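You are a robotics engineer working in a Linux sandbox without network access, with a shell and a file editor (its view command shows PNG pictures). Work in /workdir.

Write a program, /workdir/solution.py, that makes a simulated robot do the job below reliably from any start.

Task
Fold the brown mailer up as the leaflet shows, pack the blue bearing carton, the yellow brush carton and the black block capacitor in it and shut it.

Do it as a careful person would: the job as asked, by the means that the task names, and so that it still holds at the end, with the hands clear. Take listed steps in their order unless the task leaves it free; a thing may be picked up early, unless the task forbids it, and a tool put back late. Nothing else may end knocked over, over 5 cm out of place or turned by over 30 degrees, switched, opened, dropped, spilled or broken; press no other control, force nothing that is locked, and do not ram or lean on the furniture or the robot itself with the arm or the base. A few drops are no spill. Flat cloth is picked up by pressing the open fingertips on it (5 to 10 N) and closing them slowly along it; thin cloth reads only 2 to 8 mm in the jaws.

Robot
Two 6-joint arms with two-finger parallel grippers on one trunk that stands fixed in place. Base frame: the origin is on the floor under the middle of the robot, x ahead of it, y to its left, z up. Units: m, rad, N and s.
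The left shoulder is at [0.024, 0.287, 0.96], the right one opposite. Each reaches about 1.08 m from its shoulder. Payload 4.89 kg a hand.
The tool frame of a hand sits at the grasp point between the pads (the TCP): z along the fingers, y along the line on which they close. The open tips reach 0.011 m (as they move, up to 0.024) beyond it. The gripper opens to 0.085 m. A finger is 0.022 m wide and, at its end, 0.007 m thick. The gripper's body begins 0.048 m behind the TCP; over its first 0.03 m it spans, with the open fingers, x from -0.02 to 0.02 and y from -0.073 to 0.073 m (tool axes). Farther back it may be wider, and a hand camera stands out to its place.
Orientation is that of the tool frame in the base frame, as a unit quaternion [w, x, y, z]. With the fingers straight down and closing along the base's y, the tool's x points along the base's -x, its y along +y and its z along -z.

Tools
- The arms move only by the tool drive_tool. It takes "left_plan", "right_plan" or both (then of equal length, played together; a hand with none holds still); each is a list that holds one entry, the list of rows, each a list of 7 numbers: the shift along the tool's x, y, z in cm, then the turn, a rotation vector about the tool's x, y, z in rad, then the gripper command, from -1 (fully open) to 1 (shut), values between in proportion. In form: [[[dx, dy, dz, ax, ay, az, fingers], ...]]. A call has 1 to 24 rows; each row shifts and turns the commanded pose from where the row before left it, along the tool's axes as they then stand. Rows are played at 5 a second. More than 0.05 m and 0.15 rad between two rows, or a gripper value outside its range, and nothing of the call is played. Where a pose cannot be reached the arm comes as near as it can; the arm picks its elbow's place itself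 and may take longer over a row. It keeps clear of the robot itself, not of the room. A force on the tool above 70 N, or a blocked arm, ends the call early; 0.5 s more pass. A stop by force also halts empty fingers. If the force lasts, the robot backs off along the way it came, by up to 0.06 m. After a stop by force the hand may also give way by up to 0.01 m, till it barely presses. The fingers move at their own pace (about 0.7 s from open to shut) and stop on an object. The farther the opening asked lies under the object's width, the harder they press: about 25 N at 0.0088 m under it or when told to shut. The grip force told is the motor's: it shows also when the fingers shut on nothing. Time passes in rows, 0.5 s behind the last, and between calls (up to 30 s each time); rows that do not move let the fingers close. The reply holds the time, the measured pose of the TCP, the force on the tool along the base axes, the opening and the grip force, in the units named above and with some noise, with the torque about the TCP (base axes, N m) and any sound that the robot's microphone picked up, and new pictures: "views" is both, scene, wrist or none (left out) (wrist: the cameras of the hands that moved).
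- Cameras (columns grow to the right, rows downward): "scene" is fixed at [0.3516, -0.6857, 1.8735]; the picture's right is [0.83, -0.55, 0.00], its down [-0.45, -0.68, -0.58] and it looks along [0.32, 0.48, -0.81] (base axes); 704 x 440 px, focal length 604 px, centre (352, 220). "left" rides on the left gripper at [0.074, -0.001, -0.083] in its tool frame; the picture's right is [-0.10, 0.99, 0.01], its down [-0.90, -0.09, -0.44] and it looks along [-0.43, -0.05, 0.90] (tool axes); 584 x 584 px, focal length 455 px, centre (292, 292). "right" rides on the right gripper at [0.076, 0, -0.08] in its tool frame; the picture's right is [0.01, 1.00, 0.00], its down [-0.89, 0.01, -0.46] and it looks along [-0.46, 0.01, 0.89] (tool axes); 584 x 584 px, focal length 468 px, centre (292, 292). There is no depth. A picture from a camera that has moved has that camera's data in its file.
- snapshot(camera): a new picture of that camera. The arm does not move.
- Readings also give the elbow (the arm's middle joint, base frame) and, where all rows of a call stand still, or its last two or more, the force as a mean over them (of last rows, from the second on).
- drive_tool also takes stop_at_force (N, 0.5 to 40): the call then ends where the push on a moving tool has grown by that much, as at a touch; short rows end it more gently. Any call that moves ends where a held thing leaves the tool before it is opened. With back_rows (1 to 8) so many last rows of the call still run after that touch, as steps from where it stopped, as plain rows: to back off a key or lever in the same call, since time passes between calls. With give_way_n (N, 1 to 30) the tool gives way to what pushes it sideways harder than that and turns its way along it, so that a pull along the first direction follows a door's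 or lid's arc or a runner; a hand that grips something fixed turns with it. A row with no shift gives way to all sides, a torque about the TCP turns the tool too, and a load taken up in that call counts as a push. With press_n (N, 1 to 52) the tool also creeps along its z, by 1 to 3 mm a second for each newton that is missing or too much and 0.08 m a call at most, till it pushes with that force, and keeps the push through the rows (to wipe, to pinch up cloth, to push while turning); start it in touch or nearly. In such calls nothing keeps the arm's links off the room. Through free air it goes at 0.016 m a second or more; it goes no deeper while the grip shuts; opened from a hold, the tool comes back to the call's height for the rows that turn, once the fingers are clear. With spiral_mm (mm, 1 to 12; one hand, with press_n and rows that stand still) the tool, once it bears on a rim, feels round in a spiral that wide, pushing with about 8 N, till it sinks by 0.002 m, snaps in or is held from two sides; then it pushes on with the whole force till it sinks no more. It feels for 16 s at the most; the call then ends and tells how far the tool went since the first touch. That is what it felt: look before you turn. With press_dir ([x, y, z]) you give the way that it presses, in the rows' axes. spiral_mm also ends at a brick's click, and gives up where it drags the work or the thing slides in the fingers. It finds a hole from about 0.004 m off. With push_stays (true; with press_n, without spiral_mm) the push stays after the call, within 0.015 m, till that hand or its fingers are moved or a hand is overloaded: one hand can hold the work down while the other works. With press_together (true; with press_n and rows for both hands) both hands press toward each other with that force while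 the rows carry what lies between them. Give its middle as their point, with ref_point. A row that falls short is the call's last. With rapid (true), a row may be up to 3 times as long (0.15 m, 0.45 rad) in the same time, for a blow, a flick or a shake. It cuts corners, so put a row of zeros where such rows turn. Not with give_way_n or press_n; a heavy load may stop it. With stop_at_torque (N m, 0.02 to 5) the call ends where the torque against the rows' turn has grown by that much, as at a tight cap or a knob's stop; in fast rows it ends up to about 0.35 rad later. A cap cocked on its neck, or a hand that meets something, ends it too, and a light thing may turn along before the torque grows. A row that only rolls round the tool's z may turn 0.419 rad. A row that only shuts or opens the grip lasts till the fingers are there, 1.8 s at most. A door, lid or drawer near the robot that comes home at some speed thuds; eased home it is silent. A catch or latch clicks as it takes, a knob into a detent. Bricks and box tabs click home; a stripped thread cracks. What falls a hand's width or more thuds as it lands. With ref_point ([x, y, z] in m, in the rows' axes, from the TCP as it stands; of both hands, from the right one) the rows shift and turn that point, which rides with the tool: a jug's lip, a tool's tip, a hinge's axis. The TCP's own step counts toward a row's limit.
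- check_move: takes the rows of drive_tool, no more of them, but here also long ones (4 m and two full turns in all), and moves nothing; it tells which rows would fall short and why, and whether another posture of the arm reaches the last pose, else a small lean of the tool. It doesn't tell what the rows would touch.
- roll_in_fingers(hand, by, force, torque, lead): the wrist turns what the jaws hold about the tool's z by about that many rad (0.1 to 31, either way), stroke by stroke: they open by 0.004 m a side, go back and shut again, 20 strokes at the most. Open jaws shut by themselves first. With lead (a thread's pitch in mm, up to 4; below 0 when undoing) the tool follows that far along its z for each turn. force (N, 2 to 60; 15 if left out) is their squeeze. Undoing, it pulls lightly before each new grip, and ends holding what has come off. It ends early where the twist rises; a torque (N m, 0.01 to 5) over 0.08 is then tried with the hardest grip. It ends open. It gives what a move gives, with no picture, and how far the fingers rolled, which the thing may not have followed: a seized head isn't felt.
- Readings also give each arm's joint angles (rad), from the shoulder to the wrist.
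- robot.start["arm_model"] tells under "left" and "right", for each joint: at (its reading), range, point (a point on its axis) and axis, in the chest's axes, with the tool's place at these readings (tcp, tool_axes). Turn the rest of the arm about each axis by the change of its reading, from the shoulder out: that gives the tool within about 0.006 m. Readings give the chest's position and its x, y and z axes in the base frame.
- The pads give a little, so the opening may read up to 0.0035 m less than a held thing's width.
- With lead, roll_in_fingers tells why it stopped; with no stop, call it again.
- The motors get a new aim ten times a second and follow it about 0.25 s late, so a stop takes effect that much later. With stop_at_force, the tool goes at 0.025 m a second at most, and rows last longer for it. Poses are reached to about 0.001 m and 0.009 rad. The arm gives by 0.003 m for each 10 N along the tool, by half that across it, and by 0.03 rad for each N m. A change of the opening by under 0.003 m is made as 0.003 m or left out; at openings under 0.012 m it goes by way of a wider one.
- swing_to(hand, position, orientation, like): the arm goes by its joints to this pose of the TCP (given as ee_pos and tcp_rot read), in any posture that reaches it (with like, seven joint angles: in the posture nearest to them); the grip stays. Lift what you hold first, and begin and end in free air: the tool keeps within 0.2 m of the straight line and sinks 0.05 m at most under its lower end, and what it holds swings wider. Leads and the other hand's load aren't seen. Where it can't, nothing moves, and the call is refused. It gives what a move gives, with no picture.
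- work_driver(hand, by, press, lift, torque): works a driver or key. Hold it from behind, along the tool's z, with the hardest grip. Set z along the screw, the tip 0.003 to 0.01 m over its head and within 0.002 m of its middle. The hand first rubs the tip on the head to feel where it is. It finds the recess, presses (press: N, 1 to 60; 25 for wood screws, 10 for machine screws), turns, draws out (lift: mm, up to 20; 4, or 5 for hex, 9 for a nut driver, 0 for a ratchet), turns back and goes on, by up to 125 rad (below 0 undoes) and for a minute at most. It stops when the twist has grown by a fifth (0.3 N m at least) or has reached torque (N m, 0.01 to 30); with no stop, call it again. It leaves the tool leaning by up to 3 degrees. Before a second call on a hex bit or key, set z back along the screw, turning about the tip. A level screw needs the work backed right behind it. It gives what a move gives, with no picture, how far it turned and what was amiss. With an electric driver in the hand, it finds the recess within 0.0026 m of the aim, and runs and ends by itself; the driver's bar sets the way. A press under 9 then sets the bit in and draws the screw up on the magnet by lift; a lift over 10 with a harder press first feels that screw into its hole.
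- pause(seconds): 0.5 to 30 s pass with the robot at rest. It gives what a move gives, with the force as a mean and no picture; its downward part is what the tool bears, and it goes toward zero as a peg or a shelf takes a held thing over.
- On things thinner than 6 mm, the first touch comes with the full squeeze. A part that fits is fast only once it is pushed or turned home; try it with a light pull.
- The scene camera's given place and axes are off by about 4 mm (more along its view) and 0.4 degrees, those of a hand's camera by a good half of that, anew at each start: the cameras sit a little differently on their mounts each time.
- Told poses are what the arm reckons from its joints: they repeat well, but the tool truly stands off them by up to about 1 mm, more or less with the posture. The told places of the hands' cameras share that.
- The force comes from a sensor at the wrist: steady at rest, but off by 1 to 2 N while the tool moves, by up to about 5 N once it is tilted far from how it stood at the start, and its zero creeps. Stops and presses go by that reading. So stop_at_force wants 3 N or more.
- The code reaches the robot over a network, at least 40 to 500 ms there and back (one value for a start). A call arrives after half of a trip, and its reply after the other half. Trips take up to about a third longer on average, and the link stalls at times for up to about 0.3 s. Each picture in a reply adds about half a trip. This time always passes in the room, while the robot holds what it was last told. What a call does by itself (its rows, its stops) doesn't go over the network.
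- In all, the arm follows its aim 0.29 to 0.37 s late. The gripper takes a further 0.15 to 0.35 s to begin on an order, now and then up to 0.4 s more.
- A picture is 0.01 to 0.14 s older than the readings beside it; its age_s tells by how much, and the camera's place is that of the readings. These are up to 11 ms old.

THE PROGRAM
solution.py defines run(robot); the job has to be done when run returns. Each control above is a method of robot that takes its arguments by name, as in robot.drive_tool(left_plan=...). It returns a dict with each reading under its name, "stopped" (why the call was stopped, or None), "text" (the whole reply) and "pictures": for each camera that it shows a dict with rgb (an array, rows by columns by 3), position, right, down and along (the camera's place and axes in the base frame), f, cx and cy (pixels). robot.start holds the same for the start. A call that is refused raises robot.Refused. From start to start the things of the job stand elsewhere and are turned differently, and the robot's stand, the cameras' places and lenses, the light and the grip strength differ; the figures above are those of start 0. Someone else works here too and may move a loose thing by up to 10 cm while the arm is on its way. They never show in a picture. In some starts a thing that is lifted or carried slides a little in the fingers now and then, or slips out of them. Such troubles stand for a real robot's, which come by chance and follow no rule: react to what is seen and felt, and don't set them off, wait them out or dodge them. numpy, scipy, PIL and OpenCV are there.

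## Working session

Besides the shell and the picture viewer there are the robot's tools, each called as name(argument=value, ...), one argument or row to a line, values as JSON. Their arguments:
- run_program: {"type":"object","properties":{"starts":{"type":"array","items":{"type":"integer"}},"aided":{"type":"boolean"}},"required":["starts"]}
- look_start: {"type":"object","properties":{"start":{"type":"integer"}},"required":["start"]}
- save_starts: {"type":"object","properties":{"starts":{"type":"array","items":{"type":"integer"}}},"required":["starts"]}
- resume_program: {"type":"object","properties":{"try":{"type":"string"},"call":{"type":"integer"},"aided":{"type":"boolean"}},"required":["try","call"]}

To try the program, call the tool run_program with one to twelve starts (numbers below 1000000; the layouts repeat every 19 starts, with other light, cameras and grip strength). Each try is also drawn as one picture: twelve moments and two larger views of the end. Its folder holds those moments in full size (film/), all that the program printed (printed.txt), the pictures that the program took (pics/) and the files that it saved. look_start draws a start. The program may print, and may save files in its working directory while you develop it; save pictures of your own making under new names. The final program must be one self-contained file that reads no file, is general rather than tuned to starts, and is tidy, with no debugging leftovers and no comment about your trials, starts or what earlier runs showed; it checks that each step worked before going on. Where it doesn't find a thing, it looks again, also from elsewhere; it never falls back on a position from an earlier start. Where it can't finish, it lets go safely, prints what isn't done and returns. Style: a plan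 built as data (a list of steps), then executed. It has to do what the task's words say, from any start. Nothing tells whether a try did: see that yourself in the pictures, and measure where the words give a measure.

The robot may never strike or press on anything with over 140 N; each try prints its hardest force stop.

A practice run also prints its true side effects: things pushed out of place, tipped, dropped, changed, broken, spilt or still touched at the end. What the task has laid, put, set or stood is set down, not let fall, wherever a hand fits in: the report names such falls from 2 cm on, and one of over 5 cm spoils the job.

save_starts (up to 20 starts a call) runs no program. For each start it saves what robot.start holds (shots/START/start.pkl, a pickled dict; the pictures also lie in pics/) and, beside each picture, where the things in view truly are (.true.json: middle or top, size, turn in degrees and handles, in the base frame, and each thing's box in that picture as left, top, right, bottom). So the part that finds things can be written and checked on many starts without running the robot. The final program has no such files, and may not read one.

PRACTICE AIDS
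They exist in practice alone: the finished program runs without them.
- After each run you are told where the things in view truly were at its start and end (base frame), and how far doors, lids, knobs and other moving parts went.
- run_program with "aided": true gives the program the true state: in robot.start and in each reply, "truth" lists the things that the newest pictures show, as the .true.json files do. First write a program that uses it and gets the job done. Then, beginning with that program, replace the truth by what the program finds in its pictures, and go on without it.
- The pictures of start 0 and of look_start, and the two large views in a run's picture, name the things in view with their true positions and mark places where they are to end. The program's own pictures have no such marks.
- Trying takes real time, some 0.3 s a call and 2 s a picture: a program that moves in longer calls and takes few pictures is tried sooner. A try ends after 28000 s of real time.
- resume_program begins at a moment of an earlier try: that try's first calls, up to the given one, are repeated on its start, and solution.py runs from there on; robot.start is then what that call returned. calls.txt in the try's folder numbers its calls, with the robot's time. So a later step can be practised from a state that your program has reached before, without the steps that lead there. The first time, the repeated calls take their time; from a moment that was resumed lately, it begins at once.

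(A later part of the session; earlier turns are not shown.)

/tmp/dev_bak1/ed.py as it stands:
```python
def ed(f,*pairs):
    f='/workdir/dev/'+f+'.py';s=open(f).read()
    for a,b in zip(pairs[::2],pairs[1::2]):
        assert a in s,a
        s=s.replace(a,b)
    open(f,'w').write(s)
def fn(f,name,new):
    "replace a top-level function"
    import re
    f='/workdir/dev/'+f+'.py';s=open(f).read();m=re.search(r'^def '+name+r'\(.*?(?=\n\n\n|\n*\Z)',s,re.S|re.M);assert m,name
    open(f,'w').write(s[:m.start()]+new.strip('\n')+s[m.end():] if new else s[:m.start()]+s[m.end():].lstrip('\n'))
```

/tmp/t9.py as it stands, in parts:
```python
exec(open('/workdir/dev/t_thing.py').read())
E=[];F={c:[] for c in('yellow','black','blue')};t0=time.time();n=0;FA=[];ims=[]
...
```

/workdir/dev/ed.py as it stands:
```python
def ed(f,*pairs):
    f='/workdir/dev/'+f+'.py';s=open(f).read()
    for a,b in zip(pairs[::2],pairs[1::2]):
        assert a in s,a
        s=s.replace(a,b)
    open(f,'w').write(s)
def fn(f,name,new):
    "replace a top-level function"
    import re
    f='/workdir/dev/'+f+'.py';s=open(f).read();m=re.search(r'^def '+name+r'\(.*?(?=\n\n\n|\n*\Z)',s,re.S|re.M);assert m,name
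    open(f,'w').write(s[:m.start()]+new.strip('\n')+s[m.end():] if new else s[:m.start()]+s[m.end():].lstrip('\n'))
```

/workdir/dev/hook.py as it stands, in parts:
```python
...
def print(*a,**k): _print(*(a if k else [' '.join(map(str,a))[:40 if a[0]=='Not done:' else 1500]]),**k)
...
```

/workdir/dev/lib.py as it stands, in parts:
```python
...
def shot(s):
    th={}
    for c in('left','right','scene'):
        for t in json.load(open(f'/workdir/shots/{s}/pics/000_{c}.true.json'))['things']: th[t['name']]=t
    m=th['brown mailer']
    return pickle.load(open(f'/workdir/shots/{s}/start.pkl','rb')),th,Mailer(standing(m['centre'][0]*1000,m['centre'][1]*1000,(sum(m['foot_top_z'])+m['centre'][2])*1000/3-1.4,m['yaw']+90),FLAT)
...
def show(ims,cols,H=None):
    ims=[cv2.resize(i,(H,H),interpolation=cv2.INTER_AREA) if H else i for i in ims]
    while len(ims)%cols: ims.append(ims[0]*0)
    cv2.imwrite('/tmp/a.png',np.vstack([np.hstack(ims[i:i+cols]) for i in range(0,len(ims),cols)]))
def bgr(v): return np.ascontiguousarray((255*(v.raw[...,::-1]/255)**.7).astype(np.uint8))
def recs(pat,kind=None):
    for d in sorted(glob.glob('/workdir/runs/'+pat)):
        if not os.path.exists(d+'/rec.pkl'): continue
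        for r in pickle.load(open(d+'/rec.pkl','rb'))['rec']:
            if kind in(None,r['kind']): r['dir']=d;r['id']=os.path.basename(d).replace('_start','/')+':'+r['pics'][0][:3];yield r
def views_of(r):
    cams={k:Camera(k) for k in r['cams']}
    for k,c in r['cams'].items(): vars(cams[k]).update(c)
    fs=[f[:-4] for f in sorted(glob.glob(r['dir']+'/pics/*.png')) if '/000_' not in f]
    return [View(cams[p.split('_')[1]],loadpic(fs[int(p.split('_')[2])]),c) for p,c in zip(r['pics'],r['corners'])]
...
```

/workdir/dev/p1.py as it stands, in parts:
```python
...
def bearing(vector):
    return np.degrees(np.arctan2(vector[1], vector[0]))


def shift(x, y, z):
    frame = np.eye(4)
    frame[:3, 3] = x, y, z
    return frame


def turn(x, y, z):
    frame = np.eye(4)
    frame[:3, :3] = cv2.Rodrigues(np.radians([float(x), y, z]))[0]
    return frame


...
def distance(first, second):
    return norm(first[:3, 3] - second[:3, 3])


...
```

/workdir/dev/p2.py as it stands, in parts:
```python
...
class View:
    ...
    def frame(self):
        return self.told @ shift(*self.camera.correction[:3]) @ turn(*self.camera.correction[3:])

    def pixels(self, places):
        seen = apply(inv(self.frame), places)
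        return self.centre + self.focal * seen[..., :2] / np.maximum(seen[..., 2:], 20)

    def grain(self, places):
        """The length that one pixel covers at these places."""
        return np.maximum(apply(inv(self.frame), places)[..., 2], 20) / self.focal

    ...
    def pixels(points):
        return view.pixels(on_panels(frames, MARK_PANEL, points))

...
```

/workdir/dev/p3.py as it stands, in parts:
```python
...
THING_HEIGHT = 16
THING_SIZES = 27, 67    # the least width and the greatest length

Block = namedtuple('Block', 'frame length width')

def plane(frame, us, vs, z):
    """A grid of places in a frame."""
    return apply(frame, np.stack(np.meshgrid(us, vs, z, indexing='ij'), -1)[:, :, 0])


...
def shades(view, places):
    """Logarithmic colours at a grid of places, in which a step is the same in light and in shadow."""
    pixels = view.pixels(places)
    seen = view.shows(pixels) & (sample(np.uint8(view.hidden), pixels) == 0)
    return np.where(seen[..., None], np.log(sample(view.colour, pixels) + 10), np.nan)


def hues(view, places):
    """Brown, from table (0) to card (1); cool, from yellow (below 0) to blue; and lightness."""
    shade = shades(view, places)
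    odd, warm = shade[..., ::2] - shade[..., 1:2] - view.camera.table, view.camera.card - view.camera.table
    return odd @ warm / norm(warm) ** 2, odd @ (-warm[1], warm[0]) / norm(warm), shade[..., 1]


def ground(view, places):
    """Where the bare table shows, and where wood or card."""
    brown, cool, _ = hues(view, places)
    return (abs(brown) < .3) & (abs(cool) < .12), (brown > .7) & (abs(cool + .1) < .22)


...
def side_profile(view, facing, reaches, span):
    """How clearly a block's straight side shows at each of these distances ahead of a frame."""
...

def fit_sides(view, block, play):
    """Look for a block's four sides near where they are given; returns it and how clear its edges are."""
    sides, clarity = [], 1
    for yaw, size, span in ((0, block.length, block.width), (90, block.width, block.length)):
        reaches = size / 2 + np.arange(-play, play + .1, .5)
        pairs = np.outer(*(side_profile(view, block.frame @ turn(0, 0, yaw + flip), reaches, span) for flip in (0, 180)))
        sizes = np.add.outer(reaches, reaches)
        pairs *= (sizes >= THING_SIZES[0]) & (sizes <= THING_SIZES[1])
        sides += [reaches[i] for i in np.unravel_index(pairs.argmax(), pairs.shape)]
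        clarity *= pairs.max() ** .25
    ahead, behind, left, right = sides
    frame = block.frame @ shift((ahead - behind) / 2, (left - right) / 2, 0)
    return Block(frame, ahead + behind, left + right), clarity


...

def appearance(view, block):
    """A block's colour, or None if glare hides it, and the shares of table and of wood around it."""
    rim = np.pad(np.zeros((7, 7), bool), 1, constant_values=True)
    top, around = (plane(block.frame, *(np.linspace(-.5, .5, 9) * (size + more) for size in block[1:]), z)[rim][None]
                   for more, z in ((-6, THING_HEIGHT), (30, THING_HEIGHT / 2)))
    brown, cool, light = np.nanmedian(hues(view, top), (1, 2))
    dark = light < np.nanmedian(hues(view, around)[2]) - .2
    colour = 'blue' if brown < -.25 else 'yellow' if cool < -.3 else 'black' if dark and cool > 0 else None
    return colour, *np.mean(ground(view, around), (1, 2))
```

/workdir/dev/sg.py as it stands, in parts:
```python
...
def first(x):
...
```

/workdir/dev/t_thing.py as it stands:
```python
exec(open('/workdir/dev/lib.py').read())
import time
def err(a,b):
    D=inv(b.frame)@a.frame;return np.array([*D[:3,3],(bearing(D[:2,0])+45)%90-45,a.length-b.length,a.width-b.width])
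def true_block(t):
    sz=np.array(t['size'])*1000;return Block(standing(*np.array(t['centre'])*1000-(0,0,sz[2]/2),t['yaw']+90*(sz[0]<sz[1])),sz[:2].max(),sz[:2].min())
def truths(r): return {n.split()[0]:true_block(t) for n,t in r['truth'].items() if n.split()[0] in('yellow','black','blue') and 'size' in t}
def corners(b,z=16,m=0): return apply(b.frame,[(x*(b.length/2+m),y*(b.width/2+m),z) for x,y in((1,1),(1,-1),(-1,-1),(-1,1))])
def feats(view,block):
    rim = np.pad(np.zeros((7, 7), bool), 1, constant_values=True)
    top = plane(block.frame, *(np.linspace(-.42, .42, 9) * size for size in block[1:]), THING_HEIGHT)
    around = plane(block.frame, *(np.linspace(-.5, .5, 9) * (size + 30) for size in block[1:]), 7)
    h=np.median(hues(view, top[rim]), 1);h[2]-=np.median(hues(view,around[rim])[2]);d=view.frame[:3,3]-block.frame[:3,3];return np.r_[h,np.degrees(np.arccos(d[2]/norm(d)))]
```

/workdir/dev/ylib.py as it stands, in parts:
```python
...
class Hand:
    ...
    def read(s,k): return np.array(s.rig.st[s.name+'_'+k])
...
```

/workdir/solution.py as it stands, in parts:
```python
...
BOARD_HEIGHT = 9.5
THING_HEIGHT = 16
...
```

```bash
cd /workdir && cat dev/p1.py dev/p2.py
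```

```text
"""Fold a flat mailer into a box, pack three things in it and shut it.

Lengths are in mm and angles in degrees. Places are given in the mailer's frame:
u runs from the middle of its base toward the lid, v to the left and z up from the
table. For a hand, "out" stands for v toward its own side, so that one path serves
both hands. The plan is the list PLAN at the end of the file.
"""
import re
from collections import namedtuple

import cv2
import numpy as np
from numpy.linalg import inv, norm
from scipy.optimize import least_squares
from scipy.spatial.transform import Rotation


class Trouble(Exception):
    """The job cannot go on."""


# ---------------------------------------------------------------- geometry

def sin(angle):
    return np.sin(np.radians(angle))


def cos(angle):
    return np.cos(np.radians(angle))


def bearing(vector):
    return np.degrees(np.arctan2(vector[1], vector[0]))


def shift(x, y, z):
    frame = np.eye(4)
    frame[:3, 3] = x, y, z
    return frame


def turn(x, y, z):
    frame = np.eye(4)
    frame[:3, :3] = cv2.Rodrigues(np.radians([float(x), y, z]))[0]
    return frame


def turn_about(pivot, rotation):
    return shift(*pivot) @ turn(*rotation) @ shift(*np.negative(pivot))


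def standing(x, y, z, yaw):
    return shift(x, y, z) @ turn(0, 0, yaw)


def apply(frame, points):
    return np.asarray(points, float) @ frame[:3, :3].T + frame[:3, 3]


def rotation_between(first, second):
    """Rotation vector (rad) from one frame to another, in the axes of the first."""
    return Rotation.from_matrix(first[:3, :3].T @ second[:3, :3]).as_rotvec()


def distance(first, second):
    return norm(first[:3, 3] - second[:3, 3])


# ---------------------------------------------------------------- the mailer's shape

CARD = 2.8            # thickness
CORE = CARD / 2       # the creases lie this deep in the card
WALL_CREASE = 41.5    # |u| of the front and back walls
SIDE_CREASE = 98.4    # |v| of the side walls
EAR_CREASE = 94.9
WING_CREASE = 86.5
HEIGHT = 71.0         # of the walls, from crease to crease
LID_DEPTH = 79.4
TUCK_DEPTH = 64.0

Panel = namedtuple('Panel', 'parent pivot axis outline')


def cut_pattern():
    """The panels of the flat blank, each with the crease that joins it to its parent."""
    def across(*half):
        return [*half, *((u, -v) for u, v in reversed(half))]

    def along(*half):
        return [*half, *((-u, v) for u, v in reversed(half))]

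    def panel(parent, pivot, axis, outline, side=1):
        return Panel(parent, np.array([pivot[0], side * pivot[1], 0]), side * np.array([*axis, 0]),
                     np.array([(u, side * v, 0) for u, v in outline], float))

    panels = {
        'base': panel(None, (0, 0), (1, 0), across((-41.5, 98.4), (41.5, 98.4))),
        'front': panel('base', (-WALL_CREASE, 0), (0, 1),
                       across((-41.5, 96), (-112.7, 96), (-112.7, 10.5), (-105, 7.4), (-102, 1))),
        'back': panel('base', (WALL_CREASE, 0), (0, -1), across((41.5, 96), (112.6, 96))),
        'lid': panel('back', (112.6, 0), (0, -1), across((112.6, 88), (192, 88))),
        'tuck': panel('lid', (192, 0), (0, -1),
                      across((192, 83), (237, 83), (248, 80), (256, 72), (259, 61))),
    }
    ear = [(44.5, 94.9), (44.5, 129), (48, 132.7), (95, 132.7), (110.3, 108), (111, 94.9)]
    wing = [(115, 86.5), (118.5, 105), (127, 122), (137, 137), (149, 149.7), (159, 149.7), (167, 142),
            (186.5, 86.5)]
    for name, side in (('left', 1), ('right', -1)):
        for part, parent, crease, outline in (
                ('front ear', 'front', EAR_CREASE, [(-u, v) for u, v in ear]),
                ('back ear', 'back', EAR_CREASE, ear),
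                ('outer', 'base', SIDE_CREASE, along((43, 98.4), (43, 170.5))),
                ('rim', f'{name} outer', 169.3, along((39, 169.3), (39, 176))),
                ('inner', f'{name} rim', 176, along((39, 176), (36, 246), (9.5, 246), (9.5, 248.5))),
                ('wing', 'lid', WING_CREASE, wing)):
            panels[f'{name} {part}'] = panel(parent, (0, crease), (1, 0), outline, side)
    return panels


def edge_marks(spacing=4):
    """Points along the edges of all panels: the panel's number, the point and the edge's direction."""
    marks = []
    for number, panel in enumerate(PANELS.values()):
        for start, end in zip(panel.outline, np.roll(panel.outline, -1, 0)):
            length = norm(end - start)
            count = int(length / spacing)
            marks += [(number, start + (end - start) * (i + .5) / count, (end - start) / length)
                      for i in range(count)]
    return map(np.array, zip(*marks))


def lies_on(panel, point):
    return cv2.pointPolygonTest(np.float32(panel.outline[:, :2]), point[:2], True) > -.1


PANELS = cut_pattern()
MARK_PANEL, MARK_POINT, MARK_DIRECTION = edge_marks()
MARK_TOUCHES = [[name for name, panel in PANELS.items() if lies_on(panel, point)] for point in MARK_POINT]


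class Mailer(namedtuple('Mailer', 'frame folds')):
    """Where the mailer stands and how far each of its creases is folded."""

    def folded(self, folds):
        return Mailer(self.frame, {**self.folds, **folds})

    def moved(self, u, v, z, yaw):
        return Mailer(self.frame @ standing(u, v, z, yaw), self.folds)

    def panel_frames(self):
        frames = {None: self.frame @ shift(0, 0, CORE)}
        for name, panel in PANELS.items():
            frames[name] = frames[panel.parent] @ turn_about(panel.pivot, panel.axis * self.folds[name])
        return np.array([frames[name] for name in PANELS])


FLAT = dict.fromkeys(PANELS, 0.)


def on_panels(frames, panels, points):
    """Base-frame places of points that are given on the flat blank."""
    return np.einsum('nij,nj->ni', frames[panels, :3, :3], points) + frames[panels, :3, 3]


# ---------------------------------------------------------------- seeing the mailer

Outline = namedtuple('Outline', 'panel point pixel normal')


class Camera:
    """What has been learnt about one camera."""

    def __init__(self, name):
        self.name = name
        self.correction = np.zeros(6)
        self.doubt = np.array([2.5, 2.5, 3.5, .25, .25, .25]) * (1.7 if name == 'scene' else 1)
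        self.card = np.array([.18, -.3])    # tints, as log(red / green) and log(blue / green)
        self.table = np.array([-.18, -.2])


class View:
    """One picture, with the means to relate it to places in the room."""

    def __init__(self, camera, picture, in_the_way=()):
        self.camera = camera
        self.raw = np.asarray(picture['rgb'], np.float32)
        self.colour = cv2.GaussianBlur(self.raw, (0, 0), 1) + 2
        self.tint = np.log(self.colour[..., ::2] / self.colour[..., 1:2])
        self.shape = self.raw.shape[:2]
        self.focal = picture['f']
        self.centre = np.array([picture['cx'], picture['cy']]) - .5
        self.told = shift(*1000 * np.asarray(picture['position']))
        self.told[:3, :3] = np.transpose([picture[axis] for axis in ('right', 'down', 'along')])
        hidden = np.zeros(self.shape, np.uint8)
        for corners in in_the_way:
            cv2.fillConvexPoly(hidden, cv2.convexHull(np.int32(self.pixels(corners))), 1)
        self.hidden = hidden > 0

    @property
    def frame(self):
        return self.told @ shift(*self.camera.correction[:3]) @ turn(*self.camera.correction[3:])

    def pixels(self, places):
        seen = apply(inv(self.frame), places)
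        return self.centre + self.focal * seen[..., :2] / np.maximum(seen[..., 2:], 20)

    def grain(self, places):
        """The length that one pixel covers at these places."""
        return np.maximum(apply(inv(self.frame), places)[..., 2], 20) / self.focal

    def shows(self, pixels, margin=0):
        return ((pixels >= margin) & (pixels <= np.subtract(self.shape[::-1], 1 + margin))).all(-1)


def sample(image, pixels):
    """Image values at a two-dimensional array of pixels."""
    if not pixels.size:
        return np.zeros(pixels.shape[:2] + image.shape[2:], image.dtype)
    return cv2.remap(image, pixels.astype(np.float32), None, cv2.INTER_LINEAR,
                     borderMode=cv2.BORDER_REPLICATE)


def coverage(view, frames):
    """The pixels that the mailer covers."""
    mask = np.zeros(view.shape, np.uint8)
    for frame, panel in zip(frames, PANELS.values()):
        for face in (-CORE, 0, CORE):
            corners = view.pixels(apply(frame, panel.outline + (0, 0, face)))
            cv2.fillPoly(mask, [np.int32(corners * 8)], 1, shift=3)
    return mask


def outline_of(view, mailer):
    """The marks that lie on the mailer's silhouette, with their outward normals in the picture."""
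    frames = mailer.panel_frames()

    def pixels(points):
        return view.pixels(on_panels(frames, MARK_PANEL, points))

    middle = pixels(MARK_POINT)
    across = (pixels(MARK_POINT + MARK_DIRECTION) - middle)[:, ::-1] * (1, -1)
    across /= norm(across, axis=1, keepdims=True) + 1e-9
    thickness = pixels(MARK_POINT + (0, 0, 1)) - middle
    mask = coverage(view, frames)
    parts = []
    for normal in (across, -across):
        point = MARK_POINT + np.sign((thickness * normal).sum(1))[:, None] * (0, 0, CORE)
        pixel = pixels(point)
        covered = sample(mask, pixel[:, None] + np.array([[-3], [2], [5]]) * normal[:, None])
        keep = (covered == (1, 0, 0)).all(1) & view.shows(pixel, 6)
        parts.append((MARK_PANEL[keep], point[keep], pixel[keep], normal[keep]))
    return Outline(*map(np.concatenate, zip(*parts)))


def card_on_table(view, inside, outside):
    """How much a pair of tints looks like card beside the table top, from 0 to 1."""
    odd = inside - outside - (view.camera.card - view.camera.table).astype(np.float32)
    return np.clip(1.4 - np.hypot(odd[..., 0], odd[..., 1]) / .17, 0, 1)


def find_edges(view, outline, span):
    """Move each point of the outline onto the card's edge within span pixels, or leave it out."""
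    offsets = np.arange(-span - 3, span + 4)
    across = outline.pixel[:, None] + offsets[:, None] * outline.normal[:, None]
    tint, colour = sample(view.tint, across), sample(view.colour, across)
    redness = colour[..., 0] - colour[..., 1] * np.exp((view.camera.card + view.camera.table)[0] / 2)
    slope = redness[:, 2:-4] - redness[:, 4:-2]
    likeness = card_on_table(view, tint[:, :-6], tint[:, 6:]) * view.shows(across[:, 3:-3], 3)
    rows, best = np.arange(len(slope)), 1 + (slope * likeness)[:, 1:-1].argmax(1)
    before, peak, after = (slope[rows, best + i] for i in (-1, 0, 1))
    keep = (likeness[rows, best] > .5) & (peak >= np.maximum(before, after))
    offset = best - span + (after - before) / (4 * peak - 2 * before - 2 * after + 1e-6)
    found = outline._replace(pixel=outline.pixel + offset[:, None] * outline.normal)
    return Outline(*(part[keep] for part in found))


def misfit(view, frames, edges):
    """How far the edges lie from the model, in units of what can be expected of the picture."""
    places = on_panels(frames, edges.panel, edges.point)
    return ((view.pixels(places) - edges.pixel) * edges.normal).sum(1) / np.hypot(.5, .5 / view.grain(places))


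def flanks(view, mailer, apart):
    """Places just inside and just outside the silhouette."""
    outline = outline_of(view, mailer)
    places = on_panels(mailer.panel_frames(), outline.panel, outline.point)
    outward = apart * outline.normal @ view.frame[:3, :2].T
    return np.array([places - outward, places + outward])


def search(views, mailer, reach, swing, step):
    """The best of a grid of places and turns around the mailer's present one."""
    line = np.arange(-reach, reach + 1, step)
    grid = np.array([(x, y, 0) for x in line for y in line if np.hypot(x, y) <= reach], np.float32)
    yaws = np.linspace(-swing, swing, 2 * round(swing / step * 2.5) + 1)
    score = np.zeros((len(yaws), len(grid)))
    for view in views:
        for row, yaw in zip(score, yaws):
            places = flanks(view, mailer.moved(0, 0, 0, yaw), step * .8)[:, ::4]
            inside, outside = view.pixels(grid[:, None] + places[:, None])
            likeness = card_on_table(view, sample(view.tint, inside), sample(view.tint, outside))
            row += (likeness * view.shows(inside) * view.shows(outside)).sum(1)
    best_yaw, best_place = np.unravel_index(score.argmax(), score.shape)
    return Mailer(shift(*grid[best_place]) @ mailer.frame @ turn(0, 0, yaws[best_yaw]), mailer.folds)


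def refine(views, mailer, loose=(), height_doubt=1e-3, calibrate=False):
    """Fit the mailer's place and its loose folds, and if asked the cameras too, to the edges seen."""
    cameras = list({view.camera.name: view.camera for view in views}.values()) if calibrate else []

    def changed(x):
        for camera, correction in zip(cameras, x[4 + len(loose):].reshape(-1, 6)):
            camera.correction = correction * camera.doubt
        folds = {name: mailer.folds[name] + 3 * more for name, more in zip(loose, x[4:])}
        return mailer.moved(*x[:4] * (6, 6, height_doubt, 3)).folded(folds)

    def residuals(x):
        frames = changed(x).panel_frames()
        off = np.concatenate([misfit(view, frames, found) for view, found in zip(views, edges)])
        return np.concatenate([.4 * np.sign(off) * np.sqrt(slack * np.log1p(off ** 2 / slack)), x])

    x = np.concatenate([np.zeros(4 + len(loose)), *(camera.correction / camera.doubt for camera in cameras)])
    for span, slack in ((12, 25), (6, 6), (3, 2)):
        now = changed(x)
        edges = [find_edges(view, outline_of(view, now), 2 + int(span / view.grain(now.frame[:3, 3])))
                 for view in views]
        x = least_squares(residuals, x, method='lm', xtol=1e-4, ftol=1e-4).x
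    return changed(x)


def agreement(views, mailer):
    """The number of points of the mailer's outline at which the pictures show its edge."""
    frames = mailer.panel_frames()
    return sum(int((abs(misfit(view, frames, find_edges(view, outline_of(view, mailer), 5))) < 2.5).sum())
               for view in views)


def learn_tints(view, mailer):
    """Take the tints of card and table, as this camera shows them, from beside the mailer's edges."""
    edges = find_edges(view, outline_of(view, mailer), 8)
    if len(edges.pixel) > 20:
        tints = sample(view.tint, edges.pixel[:, None] + np.array([[-6], [6]]) * edges.normal[:, None])
        view.camera.card, view.camera.table = np.median(tints, 0)


def unobscured(view, frames, places):
    """Which of these places no panel hides from the camera."""
    clear = np.ones(len(places), bool)
    for frame, panel in zip(inv(frames), PANELS.values()):
        eye, ends = apply(frame, view.frame[:3, 3]), apply(frame, places)
        for i in np.flatnonzero(clear & (ends[:, 2] * np.sign(eye[2]) < -CARD)):
            clear[i] = not lies_on(panel, eye + (ends[i] - eye) * eye[2] / (eye[2] - ends[i, 2]))
    return clear


def edge_evidence(view, frames, marks):
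    """How far the picture shows edges of any kind at these marks; those without one count against it."""
    places, ahead = (on_panels(frames, MARK_PANEL[marks], MARK_POINT[marks] + step * MARK_DIRECTION[marks])
                     for step in (0, 1))
    pixels = view.pixels(places)
    across = (view.pixels(ahead) - pixels)[:, ::-1] * (1, -1)
    length = norm(across, axis=1) + 1e-9
    line = pixels[:, None] + np.arange(-3, 4)[:, None] * (across.T / length).T[:, None]
    profile = np.log(sample(view.colour, line) + 10)
    contrast = norm(profile[:, 2:] - profile[:, :-2], axis=-1).max(1)
    seen = view.shows(pixels) & ~sample(np.uint8(view.hidden), line).any(1) & unobscured(view, frames, places)
    return (length * (np.minimum(contrast / .2, 1) - .6))[seen].sum()


def scan_fold(views, mailer, name):
    """The mailer with one crease at the angle at which the pictures show the edges of the panels it moves."""
    moved = []
    for part, panel in PANELS.items():
        moved += [part] if part == name or panel.parent in moved else []
    sharp = [len(parts) == 1 or mailer.folds[parts[-1]] > 45 for parts in MARK_TOUCHES]
    marks = np.isin(list(PANELS), moved)[MARK_PANEL] & sharp
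    angles = np.arange(-6, 121, 1.5)
    scores = np.zeros(len(angles))
    for view in views:
        card, table = (norm(view.tint - tint, axis=-1) < .12 for tint in (view.camera.card, view.camera.table))
        worth_covering = (card - 2. * table) / 60
        for i, angle in enumerate(angles):
            frames = mailer.folded({name: angle}).panel_frames()
            scores[i] += edge_evidence(view, frames, marks) + worth_covering[coverage(view, frames) > 0].sum()
    return mailer.folded({name: angles[np.convolve(scores, (1, 2, 1), 'same').argmax()]})


def track(views, mailer, measure=(), held=False):
    """The mailer as these pictures show it, starting from what was known of it."""
    loose = ('back', 'lid', 'tuck') if mailer.folds['back'] else ()
    near = refine(views, mailer, loose)
    far = refine(views, search(views, mailer, *((24, 10) if held else (120, 30)), 6), loose)
    mailer = far if agreement(views, far) > 1.25 * agreement(views, near) else near
    for name in measure:
        mailer = scan_fold(views, mailer, name)
    return mailer
```

```bash
cd /workdir && cat dev/p4.py; sed -n 345,366p dev/p5.py; cat dev/build.py
```

```text
# ---------------------------------------------------------------- moving

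OPEN = 85
FINGER_HALF_WIDTH = 10.4
TIP_THICKNESS = 4.3
FINGERS_DOWN = np.diag([-1., 1., -1., 1.])
ROWS_PER_CALL = 24

Pose = namedtuple('Pose', 'frame width')


class Slipped(Exception):
    """What a hand held has left its fingers."""


def finger_reach(width):
    """How far the fingertips stand beyond the grasp point at this opening."""
    return np.sqrt(57.5 ** 2 - (width / 2 - 5.7) ** 2) - 33


class Hand:
    def __init__(self, job, name):
        self.job, self.name = job, name
        self.side = 1 if name == 'left' else -1
        self.shoulder = 1000 * np.array(job.robot.start['arm_model'][name]['point'][0][:2])
        self.aim = Pose(self.frame, OPEN)
        self.holds = None
        self.swung = None    # the front wall's fold and the base's pitch, while it grips that wall

    def reading(self, key):
        return np.asarray(self.job.state[f'{self.name}_{key}'], float)

    @property
    def frame(self):
        frame = shift(*1000 * self.reading('ee_pos'))
        frame[:3, :3] = Rotation.from_quat(np.roll(self.reading('tcp_rot'), -1)).as_matrix()
        return frame

    @property
    def width(self):
        return 1000 * float(self.reading('width'))

    @property
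    def grips_something(self):
        return self.width > self.aim.width + 1.2

    @property
    def other(self):
        return self.job.right if self is self.job.left else self.job.left

    def attitude(self, forward, inward, spin):
        """Fingers down, leaning forward and inward; spin takes the camera round to the outer side."""
        return turn(-self.side * inward, -forward, 0) @ turn(0, 0, -self.side * spin) @ FINGERS_DOWN

    def at(self, place, lean, width=0, point=(0, 0, 0), frame=None):
        """The pose that brings a point, given from the middle of the fingertips, to (u, out, z)."""
        u, out, z = place
        x, y, along = point
        return Pose((self.job.mailer.frame if frame is None else frame) @ shift(u, self.side * out, z)
                    @ self.attitude(*lean) @ shift(-x, self.side * y, -along - finger_reach(width)), width)

    def above(self, height, spot, lean, width):
        """The pose that has the fingertips' lowest corner at this height over the table."""
        up = self.attitude(*lean)[2]
        corner = FINGER_HALF_WIDTH * abs(up[0]) + (width / 2 + TIP_THICKNESS) * abs(up[1])
        return self.at((*spot, height + corner), lean, width)

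    def by(self, u, out, z, width=None):
        """The present aim, shifted along the mailer's axes."""
        step = self.job.mailer.frame[:3, :3] @ (u, self.side * out, z)
        return Pose(shift(*step) @ self.aim.frame, self.aim.width if width is None else width)

    def outward(self, place):
        """The level direction from the shoulder to a place."""
        away = place[:2] - self.shoulder
        return away / norm(away)

    def finger_corners(self):
        """Boxes around the fingers and the palm, which hide part of the hand's own picture."""
        inner, tip = self.width / 2 - 2, finger_reach(self.width) + 2
        boxes = [[(x, side * y, z) for x in (-14, 14) for y, z in
                  ((inner, tip), (inner + 18, tip), (inner, -50), (inner + 45, -50), (inner + 45, -30))]
                 for side in (-1, 1)]
        palm = [(x, y, -45) for x in (-20, 22) for y in (-70, 70)]
        return [apply(self.frame, box) for box in (*boxes, palm)]

    def waypoints(self, poses, step, twist):
        """The way through these poses, in rows of at most step mm and twist rad."""
        way, last = [], self.aim
        for pose in poses:
            rotation = rotation_between(last.frame, pose.frame)
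            opening = pose.width - last.width
            count = 1 + int(max(distance(last.frame, pose.frame) / step, norm(rotation) / twist,
                                abs(opening) / max(step, 3)))
            for part in np.arange(1, count + 1) / count:
                frame = (shift(*part * (pose.frame - last.frame)[:3, 3]) @ last.frame
                         @ turn(*np.degrees(part * rotation)))
                way.append(Pose(frame, last.width + opening * (part if abs(opening) > 7 else 1)))
            last = pose
        return way

    def rows(self, way):
        """The rows of drive_tool for these waypoints; the last one becomes the aim."""
        rows = []
        for pose in way:
            step = (inv(self.aim.frame) @ pose.frame)[:3, 3] / 10
            rotation = rotation_between(self.aim.frame, pose.frame)
            rows.append([float(x) for x in (*step, *rotation, 1 - 2 * np.clip(pose.width / OPEN, 0, 1))])
            self.aim = pose
        return rows

    def move(self, *poses, **options):
        return self.job.move({self: poses}, **options)

    def jaws(self, width):
        self.move(Pose(self.aim.frame, width), step=2 * OPEN)


class Job:
    """The robot, its latest readings and what is known about the work."""

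    def __init__(self, robot):
        self.robot, self.state = robot, robot.start
        self.cameras = {name: Camera(name) for name in ('scene', 'left', 'right')}
        self.hands = self.left, self.right = Hand(self, 'left'), Hand(self, 'right')
        self.mailer = self.table = None
        self.clicks = 0

    def hand(self, name):
        return self.left if name == 'left' else self.right

    def view(self, hand=None):
        """A new picture from a hand's camera, or else from the scene camera."""
        name = hand.name if hand else 'scene'
        picture = self.robot.snapshot(camera=name)['pictures'][name]
        return View(self.cameras[name], picture, hand.finger_corners() if hand else ())

    def look(self, *hands):
        return [self.view(), *map(self.view, hands)]

    def wait(self, seconds):
        self.state = self.robot.pause(seconds=seconds)

    def move(self, paths, step=40, twist=.14, touch=None):
        """Lead the hands through their poses together. With touch (N), tell whether that force ended it."""
        ways = {hand: hand.waypoints(poses, step, twist) for hand, poses in paths.items()}
        count = max(map(len, ways.values()))
        ways = {hand: way + way[-1:] * (count - len(way)) for hand, way in ways.items()}
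        options = {'stop_at_force': touch} if touch else {}
        done = 0
        while done < count:
            plans = {f'{hand.name}_plan': [hand.rows(way[done:done + ROWS_PER_CALL])] for hand, way in ways.items()}
            self.state = self.robot.drive_tool(**plans, **options)
            text, stopped = self.state['text'], self.state['stopped']
            self.clicks += text.count('click')
            cut_short = re.search(r'(?:stopped in|out of reach.*?) row (\d+).*', text)
            done += int(cut_short[1]) if cut_short else ROWS_PER_CALL
            due = {hand: ways[hand][:done][-1] if hand in ways else hand.aim for hand in self.hands}
            for hand in self.hands if stopped else ways if cut_short else ():
                hand.aim = Pose(hand.frame, due[hand].width)
            self.check_holds()
            if 'leant on' in text or 'was blocked' in text:
                raise Trouble('something stands in the way of an arm')
            if 'left the tool' in text:
                self.move({hand: [pose] for hand, pose in due.items()}, step=4)    # card only shifted under a finger
            elif stopped and touch:
                return True
            elif stopped or cut_short and max(distance(hand.frame, due[hand].frame) for hand in ways) > 8:
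                raise Trouble(cut_short[0] if cut_short else stopped)
            elif cut_short and done < count:
                return self.move({hand: way[done:] for hand, way in ways.items()}, step, twist, touch)
        return False

    def check_holds(self):
        for hand in self.hands:
            if hand.holds and not hand.grips_something:
                hand.holds = None
                raise Slipped()


def hover_over(hand, colour):
    """Find the thing and bring the hand over it; returns it as the hand's camera sees it from there."""
    job = hand.job
    for place, lean in OVERVIEWS:
        hand.move(hand.at(place, lean, OPEN, frame=job.table))
        block = find_thing(job.view(hand), colour, job.table) or find_thing(job.view(), colour, job.table)
        if block:
            break
    else:
        raise Trouble(f'the {colour} thing cannot be found')
    for _ in range(3):
        hand.move(over_block(hand, block, 200, OPEN), over_block(hand, block, 95, OPEN))
        expected, block = block, find_thing(job.view(hand), colour, job.table)
        if not block or distance(block.frame, expected.frame) < 15:
            return block
    return None


def pick(hand, block):
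    """Grip the block low by its long sides; returns how far the hand leans forward on it, or None."""
# build.py [final] [shadow] [until=N] [resume=RUN:STEP]
import sys,glob,pickle
a=dict((x.split('=')+[1])[:2] for x in sys.argv[1:])
s=''.join(open(f).read() for f in sorted(glob.glob('/workdir/dev/p[1-9].py')))
if 'final' not in a:
    R=None
    if 'resume' in a:
        run,i=a['resume'].split(':');st=pickle.load(open(glob.glob(f'/workdir/runs/{run}*/rec.pkl')[0],'rb'))['states'][int(i)];R=pickle.dumps(st);print('resume at call',st['n'])
    s+=open('/workdir/dev/hook.py').read()+f"SHADOW={'shadow' in a}\nUNTIL={a.get('until',99)}\nRESUME={R!r}\n"
    if 'extra' in a: s+=open(a['extra']).read()
open('/workdir/solution.py','w').write(s)
```

```bash
cd /workdir && python3 - <<'E'
s=open('dev/t_thing.py').read()
s=s.replace("h=np.median(hues(view, top[rim]), 1);h[2]-=np.median(hues(view,around[rim])[2])","h=np.nanmedian(hues(view, top[rim][None]), (1,2));h[2]-=np.nanmedian(hues(view,around[rim][None])[2])")
open('dev/t_thing.py','w').write(s)
E
cp /tmp/t9.py dev/t9.py; time python3 dev/t9.py 2>&1 | tail -40
```

```text
050/1907:184 blue [-19.6    1.28  -0.05  -2.    -1.   -17.  ] blue 0.16
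050/1908:188 yellow [-15.61  -0.3   -1.05   0.5  -22.    -9.5 ] yellow 0.73
139 [-0.2  -0.23  0.44 -0.15 -0.69 -0.99] [2.46 0.84 0.81 0.6  1.93 1.71] 1.1610465340498017 [(0.21, 'None', '050/1908:214'), (0.17, 'None', '048/1009:234'), (0.16, 'black', '050/1900:179'), (0.13, 'None', '050/1906:204'), (0.13, 'None', '049/1017:202'), (0.13, 'None', '049/1005:210')]
yellow [0.49 0.59 0.7  0.83 0.88]
black [0.43 0.5  0.65 0.84 1.02]
blue [0.16 0.6  0.77 0.85 0.99]
real	1m36.047s
user	1m36.375s
sys	0m0.957s
```

View /tmp/a.png

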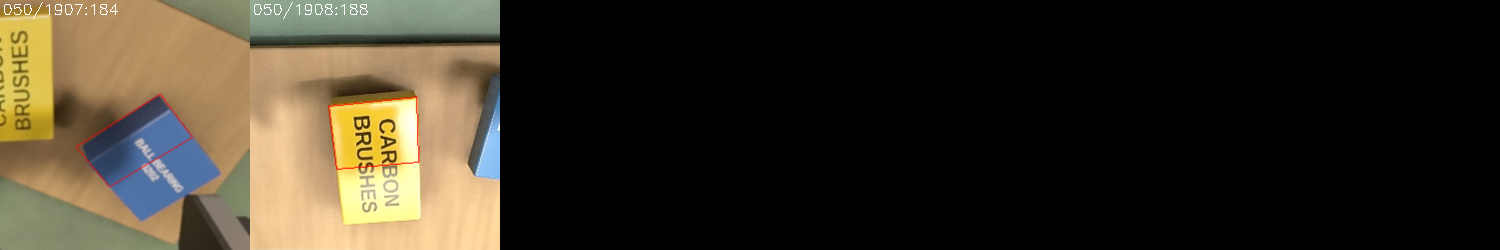

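```bash
cd /workdir && cat > /tmp/t10.py <<'E'
exec(open('/workdir/dev/t_thing.py').read())
for s in range(19):
    st,th,m=shot(s)
    o=f'{s:2d} '
    for n,t in th.items():
        if n.split()[0] in('yellow','black','blue') and 'size' in t and ('carton' in n or 'capac' in n):
            b=true_block(t);o+=f"{n.split()[0][:3]} {b.length:.0f}x{b.width:.0f}x{t['size'][2]*1000:.0f} @{b.frame[0,3]:.0f},{b.frame[1,3]:.0f} {bearing(b.frame[:2,0]):.0f} | "
    print(o)
print([n for n in th if not n.startswith('brown mailer ')])
E
python3 /tmp/t10.py
```

```text
 0 blu 44x44x16 @720,-328 178 | yel 59x38x15 @824,-337 -48 | bla 45x31x16 @916,-324 -79 | 
 1 blu 44x44x16 @685,-263 95 | yel 53x34x17 @778,-247 127 | bla 47x32x15 @866,-223 167 | 
 2 blu 44x44x16 @751,-232 27 | yel 52x34x16 @865,-220 -170 | bla 48x33x17 @938,-157 130 | 
 3 blu 44x44x16 @687,-148 148 | yel 56x36x16 @778,-133 162 | bla 50x34x17 @871,-127 0 | 
 4 blu 44x44x16 @788,-203 150 | bla 45x31x16 @958,-197 23 | 
 5 blu 44x44x16 @851,-313 -123 | yel 55x35x17 @783,-314 -109 | bla 43x30x17 @691,-335 -151 | 
 6 blu 44x44x16 @769,-378 -159 | yel 59x38x17 @861,-406 2 | bla 44x30x17 @937,-386 -109 | 
 7 blu 44x44x16 @914,-302 -17 | yel 59x38x15 @834,-303 126 | bla 46x32x16 @714,-306 180 | 
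 8 blu 44x44x16 @727,-359 149 | yel 60x39x15 @796,-373 72 | bla 44x30x15 @899,-392 -2 | 
 9 blu 44x44x16 @787,-146 -163 | yel 55x36x15 @866,-109 -5 | bla 50x34x15 @965,-91 -59 | 
10 blu 44x44x16 @770,-243 -86 | yel 59x38x16 @856,-246 108 | bla 44x30x16 @962,-206 -97 | 
11 blu 44x44x16 @956,-308 -45 | yel 54x35x16 @888,-309 55 | bla 49x33x16 @809,-286 -57 | 
12 blu 44x44x16 @728,-333 -34 | yel 58x37x17 @823,-311 -168 | bla 48x33x15 @891,-266 174 | 
13 blu 44x44x16 @707,-412 159 | yel 58x37x15 @772,-442 162 | bla 49x34x15 @843,-415 -9 | 
14 blu 44x44x16 @764,-303 -53 | yel 56x36x15 @844,-284 173 | bla 44x30x17 @935,-277 -124 | 
15 blu 44x44x16 @726,-392 -129 | yel 55x35x16 @822,-382 -60 | bla 49x33x17 @893,-400 -75 | 
16 blu 44x44x16 @815,-211 146 | yel 55x35x16 @900,-241 -76 | bla 45x31x16 @973,-232 102 | 
17 blu 44x44x16 @744,-267 -4 | yel 53x34x16 @827,-276 42 | bla 47x32x17 @934,-226 57 | 
18 blu 44x44x16 @658,-334 -78 | yel 57x37x17 @749,-313 95 | bla 49x34x17 @841,-274 -54 | 
['brown mailer', 'blue bearing carton', 'yellow brush carton', 'black block capacitor', 'order board']
```

```bash
cd /workdir
sed -n '/^def find_thing/,$p' /tmp/dev_bak1/p3.py; grep -h "thing\|offset\|CHECK\|SLIP" runs/049_start1005/log.txt runs/049_start1017/log.txt | cut -c1-150; grep -n -B6 -A3 SLIPPED runs/050_start1908/log.txt | cut -c1-200
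```

```text
def find_thing(view, colour, table):
    """The thing of this colour as a block on the board or on the table, or None."""
    mask, bare = colour_mask(view, colour), colour_mask(view, None)
    ring = np.pad(np.zeros((7, 7), bool), 1, constant_values=True)
    best, best_fit = None, .25
    for place in likely_places(view, mask, table):
        block, fit = fit_block(view, mask, place, table[2, 3] + BOARD_HEIGHT)
        around = plane(block.frame, *(np.linspace(-.5, .5, 9) * (size + 30) for size in block[1:]), 6)[ring][None]
        ground = brownness(view, around)[sample(bare, view.pixels(around)) > .5]
        if (ground < .5).sum() > 2 * (ground > .5).sum():
            block, fit = fit_block(view, mask, place, table[2, 3])
        if fit > best_fit and len(ground) > .55 * ring.sum():
            best, best_fit = block, fit
    return best
  ! 114 ['stopped in row 4 (right hand): the held thing left the tool; the commanded pose is now the measured one']
  thing 175_right_46 yellow none OVERRIDE
  thing 177_right_47 yellow [185.9 -75.1   9.5] 52x34 err[-2.2 -0.4 -0. ] true [53. 34. 16.]
  CHECK FAILED
  thing 183_right_48 yellow none OVERRIDE
  thing 185_right_49 yellow [202.3 -48.8   9.5] 52x34 err[-2.4  0.1 -0. ] true [53. 34. 16.]
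  thing 208_right_53 black none OVERRIDE
  thing 210_right_54 black [294.  -25.1   9.5] 46x32 err[-1.6 -0.7 -1. ] true [47. 32. 17.]
  thing 233_right_58 blue [104.8 -65.2   9.5] 44x42 err[ 0.6 -0.8  0. ] true [44. 44. 16.]
  thing 235_right_59 blue [101.7 -64.6   9.5] 43x42 err[-2.5 -0.4  0. ] true [44. 44. 16.]
  ! 114 ['stopped in row 11 (right hand): the held thing left the tool; the commanded pose is now the measured one']
  thing 175_right_46 yellow none OVERRIDE
  thing 177_right_47 yellow none OVERRIDE
  thing 200_right_51 black [307.4 -30.7   9.5] 46x30 err[ 2.6 -0.9  0. ] true [44. 30. 16.]
  thing 202_right_52 black [308.4 -30.8   9.5] 45x30 err[2.6 0.1 1. ] true [44. 30. 16.]
  CHECK FAILED
  thing 211_right_53 black none OVERRIDE
  thing 213_right_54 black none OVERRIDE
  thing 236_right_58 blue [116.1 -66.7   9.5] 44x42 err[ 0.5 -0.5  1. ] true [44. 44. 16.]
  thing 238_right_59 blue [115.4 -66.7   9.5] 44x43 err[ 0.4 -1.2  0. ] true [44. 44. 16.]
  ! 332 ['stopped in row 6 (right hand): the held thing left the tool; the commanded pose is now the measured one']
220-    . 224 L[-60.6 260.5 199.6] F[-0.2 -0.6 1.3] w85.2 g0 R[ -14.3 -180.6 44.7] F[-0.1 0.2 -0.6] w30.0 g18
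221-  offset -6.0 225
222-    . 226 L[-60.5 259.9 199.8] F[-0. -0.7 1.2] w85.2 g0 R[ 8. -0.8 92.6] F[ 0.3 0.3 -0.8] w30.0 g17
223-    . 227 L[-60.3 259.6 199.7] F[-0.3 -0.7 1.5] w85.2 g0 R[ 9.1 -46.1 62.9] F[-0.4 0.3 -0.9] w30.0 g17
224-    . 228 L[-60.3 259.7 199.7] F[-0.2 -0.5 1.2] w85.2 g0 R[ 8.6 -47.7 44. ] F[-1. -0.3 -0.4] w24.0 g0
225-  ! 228 ['stopped in row 4 (right hand): the held thing left the tool; the commanded pose is now the measured one']
226:  SLIPPED
227-    . 229 L[-60.4 259.5 199.8] F[-0.3 -0.7 0.9] w85.2 g0 R[ 110.9 -323.6 260.5] F[ 0.1 0.1 -0.5] w85.2 g0
228-  thing 230_right_62 black none
229-  thing 231_scene_63 black none
```

```bash
cd /workdir && cat > /tmp/e1.py <<'E'
exec(open('/workdir/dev/ed.py').read())
ed('p3',"""THING_SIZES = 27, 67    # the least width and the greatest length

Block = namedtuple('Block', 'frame length width')""","""ROUGH_SIZES = {'yellow': (56, 36.5), 'black': (46.5, 32), 'blue': (44, 44)}
SIZE_DOUBT = .15
CLEAR = .3    # the least clarity of a real thing's edges

Block = namedtuple('Block', 'frame length width clarity')""")
fn('p3','fit_sides','''
def fit_span(view, frame, usual, across, play):
    """Two opposite sides about this far apart along a frame's u: their middle, their distance, their clarity."""
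    reaches = usual / 2 + np.arange(-play, play + .1, .5)
    pairs = np.outer(*(side_profile(view, frame @ turn(0, 0, yaw), reaches, across) for yaw in (0, 180)))
    pairs *= abs(np.add.outer(reaches, reaches) / usual - 1) < SIZE_DOUBT
    ahead, behind = (reaches[i] for i in np.unravel_index(pairs.argmax(), pairs.shape))
    return (ahead - behind) / 2, ahead + behind, pairs.max() ** .5
''')
fn('p3','fit_block','''
def fit_block(view, spot, colour):
    """The block of about this thing's size that best fits the edges around a spot."""
    def fitted(frame, play):
        length, width = ROUGH_SIZES[colour]
        middle, sizes, clarity = zip(fit_span(view, frame, length, width, play),
                                     fit_span(view, frame @ turn(0, 0, 90), width, length, play))
        return Block(frame @ shift(*middle, 0), *sizes, np.prod(clarity) ** .5)

    for yaws, play in ((range(-6, 7, 2), 18), (range(-4, 5), 7), (range(-2, 3), 6)):
        block = max((fitted(spot @ turn(0, 0, yaw), play) for yaw in yaws), key=lambda fit: fit.clarity)
        spot = block.frame
    return block


def find_blocks(view, colour, floor, us, vs):
    """The blocks of about this thing's size on part of a floor, the clearest first."""
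    blocks = [fit_block(view, spot @ turn(0, 0, yaw), colour)
              for spot in likely_blocks(view, floor, us, vs) for yaw in (0, 90)]
    return sorted((block for block in blocks if block.clarity > CLEAR), key=lambda block: -block.clarity)
''')
fn('p3','appearance','''
def ring(block, margin, z):
    """Places all round a block, this far outside its sides."""
    rim = np.pad(np.zeros((7, 7), bool), 1, constant_values=True)
    us, vs = (np.linspace(-1, 1, 9) * (size / 2 + margin) for size in (block.length, block.width))
    return plane(block.frame, us, vs, z)[rim][None]


def colour_of(view, block):
    """The colour of a block's top, or None if glare hides it."""
    brown, cool, light = np.nanmedian(hues(view, ring(block, -3, THING_HEIGHT)), (1, 2))
    dark = light < np.nanmedian(hues(view, ring(block, 15, THING_HEIGHT / 2))[2]) - .2
    return 'blue' if brown < -.25 else 'yellow' if cool < -.3 else 'black' if dark and cool > 0 else None


def find_thing(view, colour, table):
    """The thing of this colour on the board or on the table around it, or None."""
    for block in find_blocks(view, colour, table @ shift(0, 0, BOARD_HEIGHT), (0, 460), (-230, 170)):
        on_table, on_wood = np.mean(ground(view, ring(block, 15, THING_HEIGHT / 2)), (1, 2))
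        if colour_of(view, block) == colour and on_table + on_wood > .5:
            lower = BOARD_HEIGHT if on_table > 3 * on_wood else 0
            return fit_block(view, block.frame @ shift(0, 0, -lower), colour)
    return None
''')
E
python3 /tmp/e1.py
python3 - <<'E'
s=open('/workdir/dev/t_thing.py').read()
s=s.replace("sz[:2].max(),sz[:2].min())","sz[:2].max(),sz[:2].min(),1)")
s=s[:s.index('def feats')]+'''def feats(view,b):
    h=np.nanmedian(hues(view,ring(b,-3,16)),(1,2));h[2]-=np.nanmedian(hues(view,ring(b,15,8))[2]);d=view.frame[:3,3]-b.frame[:3,3];return np.r_[h,np.degrees(np.arccos(d[2]/norm(d)))]
ims=[]
def crop(v,b,t,k=60):
    im=bgr(v);cv2.polylines(im,[np.int32(v.pixels(corners(b)))],True,(0,0,255),1);c=v.pixels(b.frame[:3,3]);k=int(k/v.grain(b.frame[:3,3]));im=cv2.resize(cv2.getRectSubPix(im,(2*k,2*k),c),(250,250),interpolation=cv2.INTER_AREA);cv2.putText(im,t,(2,14),0,.5,(255,255,255),1);ims.append(im)
'''
open('/workdir/dev/t_thing.py','w').write(s)
E
cat > dev/t9.py <<'E'
exec(open('/workdir/dev/t_thing.py').read())
E=[];F={c:[] for c in ROUGH_SIZES};t0=time.time();n=0
for r in recs(sys.argv[1],'thing'):
    v=views_of(r)[0]
    if v.camera.name=='scene' or r['id'][:3]=='050' and(r['id'][4:]>'1900:212' and r['id'][4:8]=='1900' or r['id'][4:]>'1908:242'): continue
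    T=truths(r)
    if v.frame[2,3]-r['table'][2,3]<280: continue
    for c in ROUGH_SIZES:
        n+=1;b=find_thing(v,c,r['table']);t=T.get(c)
        there=t and t.frame[2,3]-r['table'][2,3]>6 and np.isfinite(shades(v,corners(t,8,5)[None])).all()
        if b and(not t or distance(b.frame,t.frame)>20): print('FALSE',r['id'],c,b.clarity);crop(v,b,'false '+c)
        elif b: e=err(b,t);E.append(e);F[c].append([*feats(v,b),b.clarity]);abs(e).max()>4 and(print('OFF',r['id'],c,e),crop(v,b,'off'))
        elif there: f=fit_block(v,t.frame,c);print('MISS',r['id'],c,feats(v,f),f'{f.clarity:.2f}');crop(v,f,'miss')
print(len(E),np.mean(E,0),np.std(E,0),(time.time()-t0)/n)
for c in F: print(c,np.percentile(F[c],(0,50,100),0).T.round(2).tolist())
ims and show(ims[:18],6)
E
time python3 dev/t9.py '0[45]*' 2>&1 | tail -30
```

```text
MISS 048/1009:182 yellow [ 0.72 -0.17  0.51 13.47] 0.72
MISS 049/1003:173 yellow [ 0.62 -0.14  0.47 13.88] 0.77
MISS 049/1005:175 yellow [ 0.65  0.06  0.42 10.24] 0.77
MISS 049/1005:183 yellow [ 0.55  0.09  0.53 14.86] 0.58
MISS 049/1012:181 yellow [ 0.3   0.22  0.43 12.35] 0.68
MISS 049/1017:175 yellow [ 0.37  0.12  0.52 11.  ] 0.77
MISS 050/1900:176 yellow [ 1.05 -0.22  0.44 13.2 ] 0.79
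MISS 050/1901:173 yellow [ 0.59  0.28  0.58 13.11] 0.85
MISS 050/1904:175 yellow [ 0.31 -0.07  0.56 17.26] 0.70
MISS 050/1904:175 blue [-0.16  0.4   0.35 15.05] 0.74
MISS 050/1904:179 yellow [ 0.48 -0.05  0.6  17.12] 0.71
MISS 050/1904:179 blue [-0.18  0.4   0.36 14.91] 0.76
MISS 050/1904:183 yellow [ 0.35 -0.06  0.6  17.11] 0.68
MISS 050/1904:183 blue [-0.19  0.4   0.35 14.97] 0.76
MISS 050/1904:187 yellow [ 0.43 -0.06  0.6  17.12] 0.70
MISS 050/1904:187 blue [-0.18  0.4   0.35 14.92] 0.78
MISS 050/1906:176 yellow [ 0.73 -0.24  0.42 10.29] 0.64
MISS 050/1907:179 yellow [ 0.04  0.33  0.49 13.2 ] 0.87
MISS 050/1908:186 yellow [ 0.6  -0.14  0.61  7.46] 0.91
69 [ 0.12 -0.31  0.28 -0.09 -0.47 -0.62] [1.   0.89 0.72 0.58 0.55 0.86] 2.3465234231257783
yellow [[0.91, 0.92, 0.94], [-0.39, -0.37, -0.35], [0.41, 0.45, 0.49], [17.5, 20.43, 23.37], [0.49, 0.54, 0.58]]
black [[0.17, 0.37, 0.49], [0.17, 0.22, 0.31], [-1.0, -0.76, -0.35], [6.21, 25.41, 39.26], [0.46, 0.63, 0.84]]
blue [[-2.1, -0.85, -0.42], [0.29, 0.49, 0.66], [-0.25, -0.02, 0.18], [9.9, 14.16, 33.0], [0.53, 0.73, 0.86]]
real	5m24.369s
user	5m25.287s
sys	0m1.360s
```

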